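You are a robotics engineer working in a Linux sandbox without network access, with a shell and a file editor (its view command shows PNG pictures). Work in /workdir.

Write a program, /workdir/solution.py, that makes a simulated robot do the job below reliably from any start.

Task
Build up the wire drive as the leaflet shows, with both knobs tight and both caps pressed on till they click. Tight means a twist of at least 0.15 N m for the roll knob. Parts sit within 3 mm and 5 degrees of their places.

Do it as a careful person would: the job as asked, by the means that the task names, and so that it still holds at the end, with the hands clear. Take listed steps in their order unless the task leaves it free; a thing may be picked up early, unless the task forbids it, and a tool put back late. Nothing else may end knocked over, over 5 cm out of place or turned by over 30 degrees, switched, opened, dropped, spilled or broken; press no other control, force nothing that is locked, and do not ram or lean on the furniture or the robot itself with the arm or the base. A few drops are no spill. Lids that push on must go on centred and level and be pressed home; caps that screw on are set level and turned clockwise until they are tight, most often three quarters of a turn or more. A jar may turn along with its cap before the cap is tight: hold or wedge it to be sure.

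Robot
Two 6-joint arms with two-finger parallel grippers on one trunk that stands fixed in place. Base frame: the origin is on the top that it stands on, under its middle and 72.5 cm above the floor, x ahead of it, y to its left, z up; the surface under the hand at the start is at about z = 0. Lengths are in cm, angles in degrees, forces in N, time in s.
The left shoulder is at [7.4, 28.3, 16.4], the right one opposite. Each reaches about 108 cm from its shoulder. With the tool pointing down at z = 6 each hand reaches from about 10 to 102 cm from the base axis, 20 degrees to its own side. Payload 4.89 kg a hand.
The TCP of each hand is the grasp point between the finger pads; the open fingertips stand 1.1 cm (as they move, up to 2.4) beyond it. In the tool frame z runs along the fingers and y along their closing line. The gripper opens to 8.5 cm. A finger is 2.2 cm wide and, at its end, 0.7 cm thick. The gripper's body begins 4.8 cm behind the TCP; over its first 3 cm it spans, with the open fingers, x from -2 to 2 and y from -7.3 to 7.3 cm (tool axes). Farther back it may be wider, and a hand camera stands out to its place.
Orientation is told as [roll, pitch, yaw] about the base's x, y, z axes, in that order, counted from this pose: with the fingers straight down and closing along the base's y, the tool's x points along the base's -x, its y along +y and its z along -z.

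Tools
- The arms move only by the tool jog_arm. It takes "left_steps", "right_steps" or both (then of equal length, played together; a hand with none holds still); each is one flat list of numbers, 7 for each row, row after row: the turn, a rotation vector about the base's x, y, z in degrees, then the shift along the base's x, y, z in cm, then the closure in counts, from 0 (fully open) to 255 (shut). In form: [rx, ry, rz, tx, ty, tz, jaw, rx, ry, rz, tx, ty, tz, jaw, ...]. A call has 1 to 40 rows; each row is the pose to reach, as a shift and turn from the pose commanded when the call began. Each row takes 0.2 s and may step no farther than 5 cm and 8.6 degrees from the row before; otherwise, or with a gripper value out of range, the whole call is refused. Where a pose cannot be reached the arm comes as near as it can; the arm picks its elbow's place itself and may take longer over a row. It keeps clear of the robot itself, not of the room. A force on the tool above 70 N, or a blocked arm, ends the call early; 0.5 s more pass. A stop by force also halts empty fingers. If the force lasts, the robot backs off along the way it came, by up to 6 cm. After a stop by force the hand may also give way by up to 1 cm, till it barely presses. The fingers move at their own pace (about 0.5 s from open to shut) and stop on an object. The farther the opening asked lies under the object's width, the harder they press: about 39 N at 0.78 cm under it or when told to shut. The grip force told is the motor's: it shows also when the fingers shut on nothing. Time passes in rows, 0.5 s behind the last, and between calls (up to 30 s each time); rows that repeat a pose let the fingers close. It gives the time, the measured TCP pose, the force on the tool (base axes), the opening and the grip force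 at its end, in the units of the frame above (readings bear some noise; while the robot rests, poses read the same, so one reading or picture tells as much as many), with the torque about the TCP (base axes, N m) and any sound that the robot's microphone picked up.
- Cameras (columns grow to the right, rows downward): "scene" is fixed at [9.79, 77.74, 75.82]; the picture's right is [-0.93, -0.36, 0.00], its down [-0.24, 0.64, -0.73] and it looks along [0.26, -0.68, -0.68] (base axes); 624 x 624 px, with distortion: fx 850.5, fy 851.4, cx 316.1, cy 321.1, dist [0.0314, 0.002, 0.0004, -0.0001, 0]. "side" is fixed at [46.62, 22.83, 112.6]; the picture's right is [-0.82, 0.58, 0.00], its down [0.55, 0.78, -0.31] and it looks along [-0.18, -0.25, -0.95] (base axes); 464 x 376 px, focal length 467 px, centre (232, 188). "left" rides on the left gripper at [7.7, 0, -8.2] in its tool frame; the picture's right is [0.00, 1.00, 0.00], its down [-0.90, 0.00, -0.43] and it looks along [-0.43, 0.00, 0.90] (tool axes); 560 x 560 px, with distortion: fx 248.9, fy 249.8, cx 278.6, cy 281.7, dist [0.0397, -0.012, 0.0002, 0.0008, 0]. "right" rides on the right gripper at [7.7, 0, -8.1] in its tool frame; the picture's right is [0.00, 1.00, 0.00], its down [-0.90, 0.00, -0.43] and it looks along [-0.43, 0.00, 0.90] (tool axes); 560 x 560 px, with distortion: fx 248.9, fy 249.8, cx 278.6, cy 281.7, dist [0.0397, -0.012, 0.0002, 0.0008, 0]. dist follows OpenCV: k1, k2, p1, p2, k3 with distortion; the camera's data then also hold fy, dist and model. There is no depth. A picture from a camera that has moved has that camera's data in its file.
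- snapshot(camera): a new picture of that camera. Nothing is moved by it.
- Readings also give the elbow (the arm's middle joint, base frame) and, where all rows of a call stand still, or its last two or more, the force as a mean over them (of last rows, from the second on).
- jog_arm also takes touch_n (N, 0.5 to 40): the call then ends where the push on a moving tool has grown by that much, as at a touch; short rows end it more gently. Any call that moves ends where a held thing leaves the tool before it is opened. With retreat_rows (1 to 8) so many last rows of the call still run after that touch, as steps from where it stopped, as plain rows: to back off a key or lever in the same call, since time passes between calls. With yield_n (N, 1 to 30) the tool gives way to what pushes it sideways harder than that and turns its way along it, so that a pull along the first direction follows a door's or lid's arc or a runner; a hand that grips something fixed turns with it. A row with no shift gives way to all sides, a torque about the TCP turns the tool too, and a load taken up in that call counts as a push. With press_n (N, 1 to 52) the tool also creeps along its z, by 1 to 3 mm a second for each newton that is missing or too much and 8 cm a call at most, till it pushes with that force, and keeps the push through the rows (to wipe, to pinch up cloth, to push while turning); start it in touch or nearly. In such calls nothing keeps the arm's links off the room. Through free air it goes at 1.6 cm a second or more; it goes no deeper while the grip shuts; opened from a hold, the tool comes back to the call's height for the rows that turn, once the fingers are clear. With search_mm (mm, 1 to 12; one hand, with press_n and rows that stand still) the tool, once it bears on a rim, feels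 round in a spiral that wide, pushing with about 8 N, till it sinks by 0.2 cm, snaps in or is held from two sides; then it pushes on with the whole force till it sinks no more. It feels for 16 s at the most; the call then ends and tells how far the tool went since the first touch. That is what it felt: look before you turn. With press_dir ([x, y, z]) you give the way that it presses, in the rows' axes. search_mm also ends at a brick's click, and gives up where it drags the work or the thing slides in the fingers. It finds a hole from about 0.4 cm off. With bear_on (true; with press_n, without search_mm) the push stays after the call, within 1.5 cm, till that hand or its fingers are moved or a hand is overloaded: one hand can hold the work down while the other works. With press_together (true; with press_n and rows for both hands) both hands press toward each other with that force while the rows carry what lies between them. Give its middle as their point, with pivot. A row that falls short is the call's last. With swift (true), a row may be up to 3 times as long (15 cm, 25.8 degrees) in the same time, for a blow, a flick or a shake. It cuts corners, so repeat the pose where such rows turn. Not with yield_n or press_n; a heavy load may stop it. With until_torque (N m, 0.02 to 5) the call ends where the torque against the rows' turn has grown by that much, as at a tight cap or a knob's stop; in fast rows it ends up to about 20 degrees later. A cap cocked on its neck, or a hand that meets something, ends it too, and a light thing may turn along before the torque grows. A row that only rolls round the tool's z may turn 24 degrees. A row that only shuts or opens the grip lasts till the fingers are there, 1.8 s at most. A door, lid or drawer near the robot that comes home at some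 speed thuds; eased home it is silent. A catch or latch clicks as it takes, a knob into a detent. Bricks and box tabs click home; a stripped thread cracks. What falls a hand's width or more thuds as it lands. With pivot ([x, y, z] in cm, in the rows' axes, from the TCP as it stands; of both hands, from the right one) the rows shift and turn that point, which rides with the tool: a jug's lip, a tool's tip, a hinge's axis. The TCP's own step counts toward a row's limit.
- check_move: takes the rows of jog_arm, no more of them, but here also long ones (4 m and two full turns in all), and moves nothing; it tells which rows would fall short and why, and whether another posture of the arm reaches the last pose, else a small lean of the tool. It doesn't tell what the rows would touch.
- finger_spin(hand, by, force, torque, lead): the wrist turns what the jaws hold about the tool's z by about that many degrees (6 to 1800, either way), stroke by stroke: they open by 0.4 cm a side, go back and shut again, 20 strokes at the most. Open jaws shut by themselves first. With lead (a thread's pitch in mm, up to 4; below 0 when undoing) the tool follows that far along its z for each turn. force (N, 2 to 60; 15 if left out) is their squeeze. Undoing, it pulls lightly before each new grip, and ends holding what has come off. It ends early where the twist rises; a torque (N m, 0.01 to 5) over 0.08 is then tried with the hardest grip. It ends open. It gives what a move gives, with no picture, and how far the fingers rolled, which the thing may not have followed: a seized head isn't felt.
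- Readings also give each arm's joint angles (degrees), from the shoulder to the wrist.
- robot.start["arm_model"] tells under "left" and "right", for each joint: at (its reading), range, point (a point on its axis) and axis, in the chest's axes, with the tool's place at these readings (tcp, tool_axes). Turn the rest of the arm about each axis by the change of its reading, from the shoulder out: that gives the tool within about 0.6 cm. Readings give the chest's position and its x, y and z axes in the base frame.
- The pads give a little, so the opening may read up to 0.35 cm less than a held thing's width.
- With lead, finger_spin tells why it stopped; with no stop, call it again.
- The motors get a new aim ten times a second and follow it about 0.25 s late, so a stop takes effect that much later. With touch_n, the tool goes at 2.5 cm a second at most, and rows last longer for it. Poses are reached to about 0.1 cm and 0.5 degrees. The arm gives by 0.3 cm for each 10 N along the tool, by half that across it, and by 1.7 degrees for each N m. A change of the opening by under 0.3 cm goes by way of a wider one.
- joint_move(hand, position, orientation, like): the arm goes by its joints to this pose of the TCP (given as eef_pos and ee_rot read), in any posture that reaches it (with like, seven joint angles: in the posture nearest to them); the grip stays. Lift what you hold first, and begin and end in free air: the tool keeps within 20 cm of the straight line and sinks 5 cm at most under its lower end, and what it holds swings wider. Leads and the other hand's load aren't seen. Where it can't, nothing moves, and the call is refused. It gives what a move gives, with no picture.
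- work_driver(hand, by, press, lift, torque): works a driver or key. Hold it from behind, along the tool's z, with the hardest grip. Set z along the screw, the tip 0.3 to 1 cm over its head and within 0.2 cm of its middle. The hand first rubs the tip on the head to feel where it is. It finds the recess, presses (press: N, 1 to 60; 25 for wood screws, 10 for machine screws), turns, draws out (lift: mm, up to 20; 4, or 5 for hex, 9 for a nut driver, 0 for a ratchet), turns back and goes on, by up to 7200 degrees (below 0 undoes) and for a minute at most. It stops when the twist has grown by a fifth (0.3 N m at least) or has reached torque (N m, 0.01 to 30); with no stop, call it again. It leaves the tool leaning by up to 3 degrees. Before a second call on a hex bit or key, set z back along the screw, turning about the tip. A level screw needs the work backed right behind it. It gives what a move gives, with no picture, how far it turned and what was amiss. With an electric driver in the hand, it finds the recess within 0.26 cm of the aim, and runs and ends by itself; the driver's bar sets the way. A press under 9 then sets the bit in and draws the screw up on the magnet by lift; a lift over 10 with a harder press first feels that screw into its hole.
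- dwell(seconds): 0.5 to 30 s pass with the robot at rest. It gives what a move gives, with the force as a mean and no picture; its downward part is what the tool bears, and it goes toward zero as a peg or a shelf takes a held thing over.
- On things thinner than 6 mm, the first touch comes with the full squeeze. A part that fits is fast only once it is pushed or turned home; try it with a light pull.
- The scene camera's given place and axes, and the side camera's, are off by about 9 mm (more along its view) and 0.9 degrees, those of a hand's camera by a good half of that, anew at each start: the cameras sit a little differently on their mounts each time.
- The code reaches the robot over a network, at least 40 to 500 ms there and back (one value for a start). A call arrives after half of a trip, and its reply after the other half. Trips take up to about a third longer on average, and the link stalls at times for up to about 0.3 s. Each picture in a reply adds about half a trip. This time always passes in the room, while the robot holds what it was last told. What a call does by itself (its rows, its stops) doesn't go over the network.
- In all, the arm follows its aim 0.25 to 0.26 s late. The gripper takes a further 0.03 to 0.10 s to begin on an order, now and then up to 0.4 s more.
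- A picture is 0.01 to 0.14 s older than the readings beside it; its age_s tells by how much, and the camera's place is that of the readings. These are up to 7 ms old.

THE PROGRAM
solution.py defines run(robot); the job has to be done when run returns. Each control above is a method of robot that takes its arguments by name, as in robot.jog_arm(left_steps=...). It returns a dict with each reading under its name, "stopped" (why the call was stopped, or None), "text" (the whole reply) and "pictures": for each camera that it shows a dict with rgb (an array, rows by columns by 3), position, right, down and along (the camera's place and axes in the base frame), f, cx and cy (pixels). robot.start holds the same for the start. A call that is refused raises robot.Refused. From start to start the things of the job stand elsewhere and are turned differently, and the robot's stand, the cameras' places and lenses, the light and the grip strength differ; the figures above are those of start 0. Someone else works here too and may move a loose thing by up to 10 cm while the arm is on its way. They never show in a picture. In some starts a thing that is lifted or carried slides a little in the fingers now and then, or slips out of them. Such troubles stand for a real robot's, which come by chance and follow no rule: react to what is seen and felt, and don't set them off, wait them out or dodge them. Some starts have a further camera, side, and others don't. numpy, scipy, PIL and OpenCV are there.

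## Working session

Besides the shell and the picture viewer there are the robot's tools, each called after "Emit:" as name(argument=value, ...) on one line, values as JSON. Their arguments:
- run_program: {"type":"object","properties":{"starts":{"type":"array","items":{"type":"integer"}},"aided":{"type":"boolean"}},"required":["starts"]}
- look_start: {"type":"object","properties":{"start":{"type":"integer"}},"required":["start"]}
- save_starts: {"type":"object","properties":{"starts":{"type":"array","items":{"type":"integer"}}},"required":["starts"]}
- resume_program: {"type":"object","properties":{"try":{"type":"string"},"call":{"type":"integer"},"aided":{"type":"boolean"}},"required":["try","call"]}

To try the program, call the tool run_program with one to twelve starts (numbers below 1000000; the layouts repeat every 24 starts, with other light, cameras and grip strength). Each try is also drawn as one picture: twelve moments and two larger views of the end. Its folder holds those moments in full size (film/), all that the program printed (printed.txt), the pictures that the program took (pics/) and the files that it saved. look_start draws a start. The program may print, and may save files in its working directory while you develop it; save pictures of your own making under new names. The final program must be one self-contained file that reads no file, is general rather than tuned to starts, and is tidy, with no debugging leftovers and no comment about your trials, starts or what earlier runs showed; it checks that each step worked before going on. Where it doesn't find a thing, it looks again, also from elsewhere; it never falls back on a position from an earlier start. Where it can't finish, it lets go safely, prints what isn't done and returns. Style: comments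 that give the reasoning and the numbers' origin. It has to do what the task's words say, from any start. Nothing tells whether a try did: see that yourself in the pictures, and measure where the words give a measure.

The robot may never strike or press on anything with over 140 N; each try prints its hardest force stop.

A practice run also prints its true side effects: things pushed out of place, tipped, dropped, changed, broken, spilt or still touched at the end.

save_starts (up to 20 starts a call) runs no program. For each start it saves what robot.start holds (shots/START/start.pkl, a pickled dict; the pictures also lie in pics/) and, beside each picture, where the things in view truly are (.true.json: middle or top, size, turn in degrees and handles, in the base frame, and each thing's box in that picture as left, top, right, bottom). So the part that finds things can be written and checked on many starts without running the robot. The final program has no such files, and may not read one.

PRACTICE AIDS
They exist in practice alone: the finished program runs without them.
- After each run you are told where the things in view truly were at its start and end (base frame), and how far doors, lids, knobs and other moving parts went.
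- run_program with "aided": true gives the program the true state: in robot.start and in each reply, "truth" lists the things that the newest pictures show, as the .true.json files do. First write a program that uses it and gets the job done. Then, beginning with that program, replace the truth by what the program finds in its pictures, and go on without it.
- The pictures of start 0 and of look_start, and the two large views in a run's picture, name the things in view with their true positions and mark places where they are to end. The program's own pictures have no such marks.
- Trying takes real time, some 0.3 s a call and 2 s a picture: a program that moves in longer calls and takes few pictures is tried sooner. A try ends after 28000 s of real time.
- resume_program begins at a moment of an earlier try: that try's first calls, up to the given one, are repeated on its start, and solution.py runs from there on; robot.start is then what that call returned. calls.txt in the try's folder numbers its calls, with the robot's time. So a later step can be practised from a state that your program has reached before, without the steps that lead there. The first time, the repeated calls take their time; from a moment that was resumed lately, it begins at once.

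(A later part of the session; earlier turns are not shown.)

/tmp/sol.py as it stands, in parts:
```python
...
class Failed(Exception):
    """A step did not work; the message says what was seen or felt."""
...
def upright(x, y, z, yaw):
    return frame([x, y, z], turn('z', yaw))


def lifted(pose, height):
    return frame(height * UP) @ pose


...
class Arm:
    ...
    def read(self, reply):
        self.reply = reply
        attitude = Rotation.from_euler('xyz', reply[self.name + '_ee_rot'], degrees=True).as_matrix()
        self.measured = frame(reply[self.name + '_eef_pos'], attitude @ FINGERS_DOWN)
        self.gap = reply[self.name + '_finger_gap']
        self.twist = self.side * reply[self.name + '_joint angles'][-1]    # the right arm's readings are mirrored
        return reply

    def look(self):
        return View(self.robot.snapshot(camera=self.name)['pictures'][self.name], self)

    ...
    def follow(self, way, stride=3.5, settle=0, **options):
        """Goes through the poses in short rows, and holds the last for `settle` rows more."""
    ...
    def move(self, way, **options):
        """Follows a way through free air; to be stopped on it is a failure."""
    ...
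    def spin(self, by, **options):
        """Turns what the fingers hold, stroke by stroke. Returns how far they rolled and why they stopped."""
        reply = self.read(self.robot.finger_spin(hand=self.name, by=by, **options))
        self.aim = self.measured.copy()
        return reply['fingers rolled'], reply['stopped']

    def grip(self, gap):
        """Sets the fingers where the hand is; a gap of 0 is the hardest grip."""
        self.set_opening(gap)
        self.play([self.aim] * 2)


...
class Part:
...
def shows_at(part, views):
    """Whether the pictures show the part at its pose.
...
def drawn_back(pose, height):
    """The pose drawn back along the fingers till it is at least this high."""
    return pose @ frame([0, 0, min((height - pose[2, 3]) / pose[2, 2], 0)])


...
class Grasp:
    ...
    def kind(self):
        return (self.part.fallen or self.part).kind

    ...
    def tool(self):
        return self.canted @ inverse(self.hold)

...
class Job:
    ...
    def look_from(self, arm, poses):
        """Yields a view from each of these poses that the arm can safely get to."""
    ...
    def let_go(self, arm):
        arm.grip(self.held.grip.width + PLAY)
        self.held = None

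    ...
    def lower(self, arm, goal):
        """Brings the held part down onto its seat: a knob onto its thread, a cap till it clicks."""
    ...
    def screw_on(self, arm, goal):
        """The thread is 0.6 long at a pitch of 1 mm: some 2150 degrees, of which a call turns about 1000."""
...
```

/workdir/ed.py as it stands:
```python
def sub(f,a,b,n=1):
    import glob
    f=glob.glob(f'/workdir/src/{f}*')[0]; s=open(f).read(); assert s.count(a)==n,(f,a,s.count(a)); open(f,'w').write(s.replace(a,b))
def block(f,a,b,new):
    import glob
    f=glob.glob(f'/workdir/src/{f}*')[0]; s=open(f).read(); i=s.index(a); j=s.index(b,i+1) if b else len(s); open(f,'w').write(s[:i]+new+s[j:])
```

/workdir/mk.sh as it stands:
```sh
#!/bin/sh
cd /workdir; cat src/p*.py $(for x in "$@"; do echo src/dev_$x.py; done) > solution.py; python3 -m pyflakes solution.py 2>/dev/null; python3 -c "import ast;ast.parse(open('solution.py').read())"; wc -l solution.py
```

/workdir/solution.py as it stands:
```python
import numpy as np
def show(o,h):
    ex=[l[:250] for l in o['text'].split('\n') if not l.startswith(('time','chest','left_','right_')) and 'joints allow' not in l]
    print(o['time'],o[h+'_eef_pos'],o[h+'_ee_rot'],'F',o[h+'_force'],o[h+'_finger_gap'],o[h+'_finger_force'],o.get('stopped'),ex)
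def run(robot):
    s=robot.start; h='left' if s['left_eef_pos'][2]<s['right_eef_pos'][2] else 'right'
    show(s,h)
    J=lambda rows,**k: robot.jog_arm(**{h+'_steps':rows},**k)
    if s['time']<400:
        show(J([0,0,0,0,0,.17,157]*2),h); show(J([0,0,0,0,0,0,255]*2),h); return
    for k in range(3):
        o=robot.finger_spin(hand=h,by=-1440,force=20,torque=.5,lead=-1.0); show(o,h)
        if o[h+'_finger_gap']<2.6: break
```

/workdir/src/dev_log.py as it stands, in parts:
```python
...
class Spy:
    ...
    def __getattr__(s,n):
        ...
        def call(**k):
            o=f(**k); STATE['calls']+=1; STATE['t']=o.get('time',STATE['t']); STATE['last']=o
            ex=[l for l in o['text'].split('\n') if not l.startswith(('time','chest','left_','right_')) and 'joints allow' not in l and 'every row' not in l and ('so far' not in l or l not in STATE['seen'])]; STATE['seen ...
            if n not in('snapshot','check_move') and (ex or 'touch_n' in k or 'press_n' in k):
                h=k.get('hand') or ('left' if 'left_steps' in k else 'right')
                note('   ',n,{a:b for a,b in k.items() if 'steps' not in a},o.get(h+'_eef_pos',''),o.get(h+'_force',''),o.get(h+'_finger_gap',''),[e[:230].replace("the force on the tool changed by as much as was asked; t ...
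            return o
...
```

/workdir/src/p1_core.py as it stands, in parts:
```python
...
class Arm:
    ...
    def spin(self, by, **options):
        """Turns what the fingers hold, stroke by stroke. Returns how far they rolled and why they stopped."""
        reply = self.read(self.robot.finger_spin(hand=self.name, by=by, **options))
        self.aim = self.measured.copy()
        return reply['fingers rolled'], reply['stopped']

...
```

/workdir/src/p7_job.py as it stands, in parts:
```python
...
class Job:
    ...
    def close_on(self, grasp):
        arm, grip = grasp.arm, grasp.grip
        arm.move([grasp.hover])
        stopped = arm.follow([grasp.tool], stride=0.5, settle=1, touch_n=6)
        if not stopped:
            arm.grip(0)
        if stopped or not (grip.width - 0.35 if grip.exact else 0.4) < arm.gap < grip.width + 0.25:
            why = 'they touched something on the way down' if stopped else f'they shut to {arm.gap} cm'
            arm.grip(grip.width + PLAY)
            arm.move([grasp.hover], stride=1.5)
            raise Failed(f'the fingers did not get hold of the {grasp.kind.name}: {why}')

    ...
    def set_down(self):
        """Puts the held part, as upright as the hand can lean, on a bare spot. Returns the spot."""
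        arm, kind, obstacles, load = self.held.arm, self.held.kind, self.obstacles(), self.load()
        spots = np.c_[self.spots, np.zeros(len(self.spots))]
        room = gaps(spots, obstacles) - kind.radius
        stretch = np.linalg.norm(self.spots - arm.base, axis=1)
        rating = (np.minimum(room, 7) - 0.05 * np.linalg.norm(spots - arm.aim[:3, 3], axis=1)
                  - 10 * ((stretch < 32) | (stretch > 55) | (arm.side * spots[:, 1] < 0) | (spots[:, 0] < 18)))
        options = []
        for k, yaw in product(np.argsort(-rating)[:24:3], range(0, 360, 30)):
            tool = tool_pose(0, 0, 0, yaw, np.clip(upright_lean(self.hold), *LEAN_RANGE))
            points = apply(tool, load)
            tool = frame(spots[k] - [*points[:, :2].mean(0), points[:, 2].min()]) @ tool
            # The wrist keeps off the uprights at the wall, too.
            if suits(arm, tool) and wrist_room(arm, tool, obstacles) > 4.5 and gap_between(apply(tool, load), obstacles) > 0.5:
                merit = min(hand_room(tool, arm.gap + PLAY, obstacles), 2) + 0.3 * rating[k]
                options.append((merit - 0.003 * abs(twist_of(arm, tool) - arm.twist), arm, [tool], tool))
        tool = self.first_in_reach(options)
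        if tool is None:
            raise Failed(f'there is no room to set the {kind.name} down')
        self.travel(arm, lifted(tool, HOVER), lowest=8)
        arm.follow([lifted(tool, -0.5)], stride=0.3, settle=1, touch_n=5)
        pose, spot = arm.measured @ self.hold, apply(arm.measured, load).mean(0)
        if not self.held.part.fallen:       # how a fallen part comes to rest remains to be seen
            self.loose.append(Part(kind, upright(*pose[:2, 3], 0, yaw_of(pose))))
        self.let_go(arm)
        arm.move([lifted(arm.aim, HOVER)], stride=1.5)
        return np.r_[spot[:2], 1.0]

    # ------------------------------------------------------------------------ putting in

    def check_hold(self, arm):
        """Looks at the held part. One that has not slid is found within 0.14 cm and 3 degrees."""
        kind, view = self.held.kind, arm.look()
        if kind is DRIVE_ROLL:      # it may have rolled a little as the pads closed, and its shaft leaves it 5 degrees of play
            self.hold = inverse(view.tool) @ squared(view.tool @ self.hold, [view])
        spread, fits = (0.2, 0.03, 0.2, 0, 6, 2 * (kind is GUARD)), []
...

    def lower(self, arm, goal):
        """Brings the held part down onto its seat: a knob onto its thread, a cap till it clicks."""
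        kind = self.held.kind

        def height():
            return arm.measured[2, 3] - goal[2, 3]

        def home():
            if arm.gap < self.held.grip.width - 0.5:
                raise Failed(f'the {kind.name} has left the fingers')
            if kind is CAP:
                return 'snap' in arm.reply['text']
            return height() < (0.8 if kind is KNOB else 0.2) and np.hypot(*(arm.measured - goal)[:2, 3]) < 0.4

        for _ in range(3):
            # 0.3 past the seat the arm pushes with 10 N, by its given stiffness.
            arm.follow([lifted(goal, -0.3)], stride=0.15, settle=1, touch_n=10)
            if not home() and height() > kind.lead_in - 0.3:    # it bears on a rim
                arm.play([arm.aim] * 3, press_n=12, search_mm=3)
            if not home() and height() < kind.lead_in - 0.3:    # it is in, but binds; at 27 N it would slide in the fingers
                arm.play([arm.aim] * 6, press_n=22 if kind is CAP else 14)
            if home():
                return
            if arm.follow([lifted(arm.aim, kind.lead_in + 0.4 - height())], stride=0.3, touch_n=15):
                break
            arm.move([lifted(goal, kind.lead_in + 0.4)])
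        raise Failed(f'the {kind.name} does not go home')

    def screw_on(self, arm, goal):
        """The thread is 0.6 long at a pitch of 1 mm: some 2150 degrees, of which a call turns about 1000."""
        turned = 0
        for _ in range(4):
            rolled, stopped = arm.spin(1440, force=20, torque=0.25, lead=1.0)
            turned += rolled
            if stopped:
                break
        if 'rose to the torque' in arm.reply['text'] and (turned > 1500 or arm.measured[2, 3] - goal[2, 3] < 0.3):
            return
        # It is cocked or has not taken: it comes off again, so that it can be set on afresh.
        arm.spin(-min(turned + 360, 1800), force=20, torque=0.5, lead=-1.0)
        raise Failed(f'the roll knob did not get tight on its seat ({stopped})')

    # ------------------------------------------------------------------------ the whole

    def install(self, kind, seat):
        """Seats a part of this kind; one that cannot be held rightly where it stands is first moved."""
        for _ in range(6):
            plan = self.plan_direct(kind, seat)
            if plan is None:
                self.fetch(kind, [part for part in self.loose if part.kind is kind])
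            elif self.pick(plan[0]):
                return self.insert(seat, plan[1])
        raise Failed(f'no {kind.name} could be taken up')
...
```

```bash
cd /workdir && python3 - <<'E'
from ed import *
sub('p7','''        if not stopped:
            arm.grip(0)
        if stopped or not''','''        if not stopped:
            # A move may end up to 0.2 low, and the fingertips, which swing forward as they close, would strike the bench.
            low = grasp.tool[2, 3] - arm.measured[2, 3]
            if low > 0.07:
                arm.follow([lifted(arm.aim, low)], settle=1)
            arm.grip(0)
        if stopped or not''')
block('p7','        self.let_go(arm)\n        arm.move([lifted(arm.aim, 1), drawn_back','    def lower(','''        self.let_go(arm)
        self.seated.append(Part(kind, seat))
        arm.move([lifted(arm.aim, 1), drawn_back(arm.aim, TRAVEL_HEIGHT - 2)], stride=1.5, settle=2)
        # The twist and the click have vouched for knobs and caps. A gleam may spoil the first look at the others.
        if kind not in (KNOB, CAP) and not shows_at(self.seated[-1], [arm.look()]):
            poses = [arm.aim @ upright(0, 0, -3, swivel) for swivel in (70, -70, 140, -140)]
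            if not any(shows_at(self.seated[-1], [view]) for view in self.look_from(arm, poses)):
                self.seated.pop()
                raise Failed(f'the {kind.name} is not seen on its seat')

''')
block('p7','    def screw_on(','    # ------------------------------------------------------------------------ the whole','''    def screw_on(self, arm, goal):
        """The thread is 0.6 long at a pitch of 1 mm: some 2150 degrees, of which a call turns about 1000.

        On its seat the knob's twist grows by 0.01 N m a degree, so 0.25 lies 10 degrees past tight.
        A weak grip may slip short of that; it is then asked for less, but always for over 0.15.
        """
        turned = 0
        for torque in (0.25, 0.25, 0.25, 0.21, 0.18, 0.17):
            turned += arm.spin(1440, force=20, torque=torque, lead=1.0)
            height = arm.measured[2, 3] - goal[2, 3]
            if 'rose to the torque' in arm.reply['text']:
                if turned > 1500 or height < 0.3:
                    return
                break
            if height < -0.1:       # slipping fingers follow the lead farther down than the knob goes
                arm.move([lifted(arm.aim, -height)])
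        # It is cocked or has not taken: it comes off again, so that it can be set on afresh.
        for _ in range(3):
            arm.spin(-1440, force=20, torque=0.5, lead=-1.0)
            if arm.reply['stopped']:
                break
        raise Failed('the roll knob did not get tight on its seat')

''')
sub('p1','''Returns how far they rolled and why they stopped."""''','''Returns how far they rolled."""''')
sub('p1',"return reply['fingers rolled'], reply['stopped']","return reply['fingers rolled']")
E
./mk.sh && grep -n "spin(" solution.py && sed -n '/def insert/,/def lower/p' solution.py; cat src/dev_drop.py
```

```text
1801 solution.py
235:    def spin(self, by, **options):
237:        reply = self.read(self.robot.finger_spin(hand=self.name, by=by, **options))
1723:            turned += arm.spin(1440, force=20, torque=torque, lead=1.0)
1733:            arm.spin(-1440, force=20, torque=0.5, lead=-1.0)
    def insert(self, seat, yaw):
        arm, kind = self.held.arm, self.held.kind
        above = kind.lead_in + 1.6      # the thin studs stand 1.1 over the shafts
        self.travel(arm, lifted(seating(kind, seat, self.hold, yaw), above))
        self.check_hold(arm)
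        goal = seating(kind, seat, self.hold, yaw)
        if kind is DRIVE_ROLL:
            arm.move([lifted(goal, above)], settle=1)
        self.lower(arm, goal)
        if kind is KNOB:
            self.screw_on(arm, goal)
        self.let_go(arm)
        self.seated.append(Part(kind, seat))
        arm.move([lifted(arm.aim, 1), drawn_back(arm.aim, TRAVEL_HEIGHT - 2)], stride=1.5, settle=2)
        # The twist and the click have vouched for knobs and caps. A gleam may spoil the first look at the others.
        if kind not in (KNOB, CAP) and not shows_at(self.seated[-1], [arm.look()]):
            poses = [arm.aim @ upright(0, 0, -3, swivel) for swivel in (70, -70, 140, -140)]
            if not any(shows_at(self.seated[-1], [view]) for view in self.look_from(arm, poses)):
                self.seated.pop()
                raise Failed(f'the {kind.name} is not seen on its seat')

    def lower(self, arm, goal):

_insert=Job.insert; DONE=set()
def insert(s,seat,yaw):
    n=len(s.seated); arm=s.held.arm; kind=s.held.kind
    rng=np.random.default_rng([n,int(abs(s.robot.start['left_eef_pos'][0]*1e4+s.robot.start['right_eef_pos'][1]*1e2))])
    if n in DONE or rng.random()>DROP_P(n): return _insert(s,seat,yaw)
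    DONE.add(n); mode=rng.choice(['way','plate','tumble'],p=DROP_MODES)
    if mode=='way':
        way=s.way_to(arm,lifted(seating(kind,seat,s.hold,yaw),kind.lead_in+1.6)); poses=[arm.aim]
        for p in way: poses+=between(poses[-1],p,3.5)
        poses=poses[1:41]; k=int(rng.integers(2,len(poses))); rows=arm.rows(poses[:k+3]); arm.set_opening(arm.gap+1.5)
        for i in range(k,len(rows)//7): rows[7*i+6]=arm.jaw
        arm.read(s.robot.jog_arm(**{arm.name+'_steps':rows})); arm.aim=arm.measured.copy(); arm.grip(arm.gap+1)
    else:
        for _ in range(40):
            if mode=='plate': p=apply(s.fixture,[rng.uniform(-6,6),rng.uniform(-10,10),16.5]); lean=0
            else: p=np.r_[arm.base+turn('z',arm.side*rng.uniform(-25,5))[:2,0]*rng.uniform(33,42),rng.uniform(7,12)]; lean=rng.uniform(45,60)
            g=tool_pose(*p,rng.uniform(-60,60),lean)
            if wrist_room(arm,g,s.obstacles())>2 and hand_room(g,arm.gap+1.5,s.obstacles())>1.5 and s.way_to(arm,g): break
        s.travel(arm,g); arm.grip(arm.gap+1.5)
    s.robot.dwell(seconds=1.5); note('=== DROP',n,kind.name,mode,P(arm.aim)); STATE['rel']=STATE['calls']
    raise Failed('test drop')
Job.insert=insert
DROP_P=lambda n:{5:.8,11:.7,15:.9}.get(n,.08)
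DROP_MODES=[.55,.3,.15]
```

```bash
cd /workdir && sed -i "s/o.get(h+'_finger_gap',''),\[e/o.get(h+'_finger_gap',''),o.get(h+'_finger_force',''),[e/" src/dev_log.py && ./mk.sh log && grep -h -B2 "snap" runs/032_*/trace.txt | grep -v -E "check_hold|look" | cut -c1-260 | head -24; echo; grep -h "snap" runs/0[23]*/trace.txt | grep -o "{.*}" | sort | uniq -c
```

```text
1878 solution.py
[408 1030]     jog_arm {'touch_n': 10} [36.51, -18.64, 10.95] [-1.1, 3.2, 6.4] 1.77 ['heard: snap']
--
[439 1092]     jog_arm {'touch_n': 10} [36.53, -11.31, 10.8] [0.0, 0.1, 0.6] 1.74 ['heard: snap', 'stopped in row 21 (right hand): touch']
--
[501 1060]     jog_arm {'touch_n': 10} [36.25, -8.71, 11.81] [-0.9, 0.3, 2.0] 1.74 ['stopped in row 15 (right hand): touch']
[502 1063]     jog_arm {'press_n': 12, 'search_mm': 3} [36.23, -8.79, 10.85] [0.5, -0.4, 0.8] 1.74 ['the right tool went since the first touch: [-0.03, -0.09, -0.9]', 'heard: snap', 'stopped in row 3 (right hand): it sank and bears again, or is held from two s
--
[537 1116]     jog_arm {'touch_n': 10} [36.67, -1.36, 10.81] [-0.8, -1.3, 6.7] 1.75 ['heard: snap']
--
[359 920]     jog_arm {'touch_n': 10} [31.54, -8.69, 10.92] [0.1, 1.2, 0.2] 1.78 ['heard: snap', 'stopped in row 21 (left hand): touch']
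--
[388 966]     jog_arm {'touch_n': 10} [31.54, -1.33, 10.84] [-1.3, 1.2, 7.7] 1.75 ['heard: snap']
--
[521 1058]     jog_arm {'touch_n': 10} [36.52, -8.73, 10.57] [-2.0, 0.2, 3.0] 1.75 ['heard: snap']
--
[553 1108]     jog_arm {'touch_n': 10} [36.61, -1.32, 10.77] [-1.4, -0.9, 7.8] 1.81 ['heard: snap']

      5 {'press_n': 12, 'search_mm': 3}
     37 {'touch_n': 10}
```

Emit:
run_program(starts=[1034], aided=true)

```text
start 1034: the program ran to its end; ended at 1081 s after 406 calls; force stops 0; side effects: none; picture: runs/054_start1034/film.png
truly, at the start (base frame, cm): wire guide middle [16.1, -25.2, 1.2], turned -51.0 degrees; wire guide middle [46.1, -1.5, 1.2], turned 109.0 degrees; wire guide middle [34.1, -30.7, 1.2], turned -82.0 degrees; roll spacer middle [6.8, 16.8, 0.4], turned 115.0 degrees; drive roll middle [12.8, 2.2, 0.6], turned -146.0 degrees; pressure arm middle [25.3, 13.7, 1.5], turned -173.0 degrees; pressure roll middle [40.9, 25.9, 0.6], turned -114.0 degrees; roll spacer middle [27.0, 22.7, 0.4], turned -160.0 degrees; drive roll middle [14.2, -11.0, 0.6], turned 86.0 degrees; pressure arm middle [27.4, -27.4, 1.5], turned -113.0 degrees; pressure roll middle [22.0, -17.2, 0.6], turned -165.0 degrees; drive guard middle [53.8, -23.1, 1.4], turned -175.0 degrees; roll knob middle [35.9, 11.5, 0.8], turned -51.0 degrees; axle cap middle [18.5, 19.6, 0.7], turned -29.0 degrees; roll knob middle [61.0, -33.7, 0.8], turned 123.0 degrees; axle cap middle [21.9, -10.8, 0.7], turned 85.0 degrees
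truly, at the end (base frame, cm): wire guide middle [35.0, -13.0, 7.2], turned -91.0 degrees; wire guide middle [35.0, 3.0, 7.2], turned 90.0 degrees; wire guide middle [35.0, -5.0, 7.2], turned -90.0 degrees; roll spacer middle [33.0, -1.2, 6.4], turned 109.0 degrees; drive roll middle [33.0, -1.3, 7.4], turned 180.0 degrees; pressure arm middle [38.2, -10.6, 7.5], turned -53.0 degrees; pressure roll middle [36.7, -8.6, 7.4], turned -127.0 degrees; roll spacer middle [33.0, -8.7, 6.4], turned 150.0 degrees; drive roll middle [33.0, -8.7, 7.4], turned 90.0 degrees; pressure arm middle [38.2, 0.6, 7.5], turned 50.0 degrees; pressure roll middle [36.6, -1.3, 7.4], turned -165.0 degrees; drive guard middle [35.7, -5.0, 12.0], turned -90.0 degrees; roll knob middle [33.0, -8.7, 8.8], turned -89.0 degrees; axle cap middle [36.6, -1.3, 8.7], turned -29.0 degrees; roll knob middle [33.0, -1.3, 8.8], turned 145.0 degrees; axle cap middle [36.7, -8.6, 8.7], turned 69.0 degrees
The wire drive is built up.
seated 16 t 1081.2 calls 406
```

```bash
cd /workdir && grep -E "finger_spin|snap|press_n|FAILED" runs/054_start1034/trace.txt | cut -c1-270; grep "touch_n': 20" runs/054_start1034/trace.txt | awk '{print $(NF-1)}' | tr '\n' ' '; grep -h "plan_direct" runs/054_start1034/trace.txt | awk '{print $4}' | tr '\n' ' '
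```

```text
[327 631]     finger_spin {'hand': 'left', 'by': 1440, 'force': 20, 'torque': 0.25, 'lead': 1.0} [32.95, -8.7, 11.25] [0.4, -0.1, -0.1] 3.54 0.0 ['fingers rolled: 1020.0', 'strokes: 7']
[328 698]     finger_spin {'hand': 'left', 'by': 1440, 'force': 20, 'torque': 0.25, 'lead': 1.0} [33.03, -8.73, 10.85] [-0.8, 0.9, 0.0] 3.54 0.1 ['fingers rolled: 1080.0', 'strokes: 7']
[330 748]     finger_spin {'hand': 'left', 'by': 1440, 'force': 20, 'torque': 0.25, 'lead': 1.0} [32.94, -8.7, 10.64] [0.2, 0.4, -0.5] 3.57 0.0 ['fingers rolled: 323.0', 'strokes: 6', 'stopped: the twist at the wrist rose to the torque asked for']
[349 841]     finger_spin {'hand': 'right', 'by': 1440, 'force': 20, 'torque': 0.25, 'lead': 1.0} [32.93, -1.34, 11.28] [0.5, 0.8, 0.4] 3.73 0.1 ['fingers rolled: 1060.0', 'strokes: 7']
[350 910]     finger_spin {'hand': 'right', 'by': 1440, 'force': 20, 'torque': 0.25, 'lead': 1.0} [32.96, -1.29, 11.03] [-0.3, -0.5, -0.1] 3.68 0.1 ['fingers rolled: 1080.0', 'strokes: 7']
[351 972]     finger_spin {'hand': 'right', 'by': 1440, 'force': 20, 'torque': 0.25, 'lead': 1.0} [32.94, -1.35, 10.95] [0.3, 0.5, -0.3] 3.64 0.0 ['fingers rolled: 273.0', 'strokes: 7']
[352 983]     finger_spin {'hand': 'right', 'by': 1440, 'force': 20, 'torque': 0.21, 'lead': 1.0} [32.94, -1.35, 10.94] [-0.8, -0.2, 0.2] 3.57 0.1 ['fingers rolled: 2.0', 'strokes: 2', 'stopped: the twist at the wrist rose to the torque asked for']
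[367 1006]     jog_arm {'touch_n': 10} [36.81, -8.57, 10.96] [-1.0, -2.1, 5.3] 1.79 21.8 ['heard: snap']
[384 1039]     jog_arm {'touch_n': 10} [36.46, -1.27, 10.91] [-0.2, 0.7, 5.4] 1.82 22.0 ['heard: snap']
22.3 21.9 21.4 21.8 21.8 21.5 21.9 21.5 21.7 21.9 21.3 22.2 21.9 21.0 22.1 21.5 21.1 22.1 21.8 22.1 right none right none left left left none none left left none right right left left right left right right left right 
```

```bash
cd /workdir && cat mk.sh && ./mk.sh && wc -l solution.py && cp solution.py good_055.py && python -c "import ast;ast.parse(open('solution.py').read())" && grep -n -i -E "truth|debug|savez|imwrite|open\(|pickle|run 0|trial" solution.py | head -20
```

```text
#!/bin/sh
cd /workdir; cat src/p*.py $(for x in "$@"; do echo src/dev_$x.py; done) > solution.py; python3 -m pyflakes solution.py 2>/dev/null; python3 -c "import ast;ast.parse(open('solution.py').read())"; wc -l solution.py
1801 solution.py
1801 solution.py
860:    trials = []
874:        trials.append(max(parts, key=lambda part: hole_contrast(kind, part.pose, clear) if kind is GUARD else part.support))
875:    return max(trials, key=lambda part: part.support, default=None)
```

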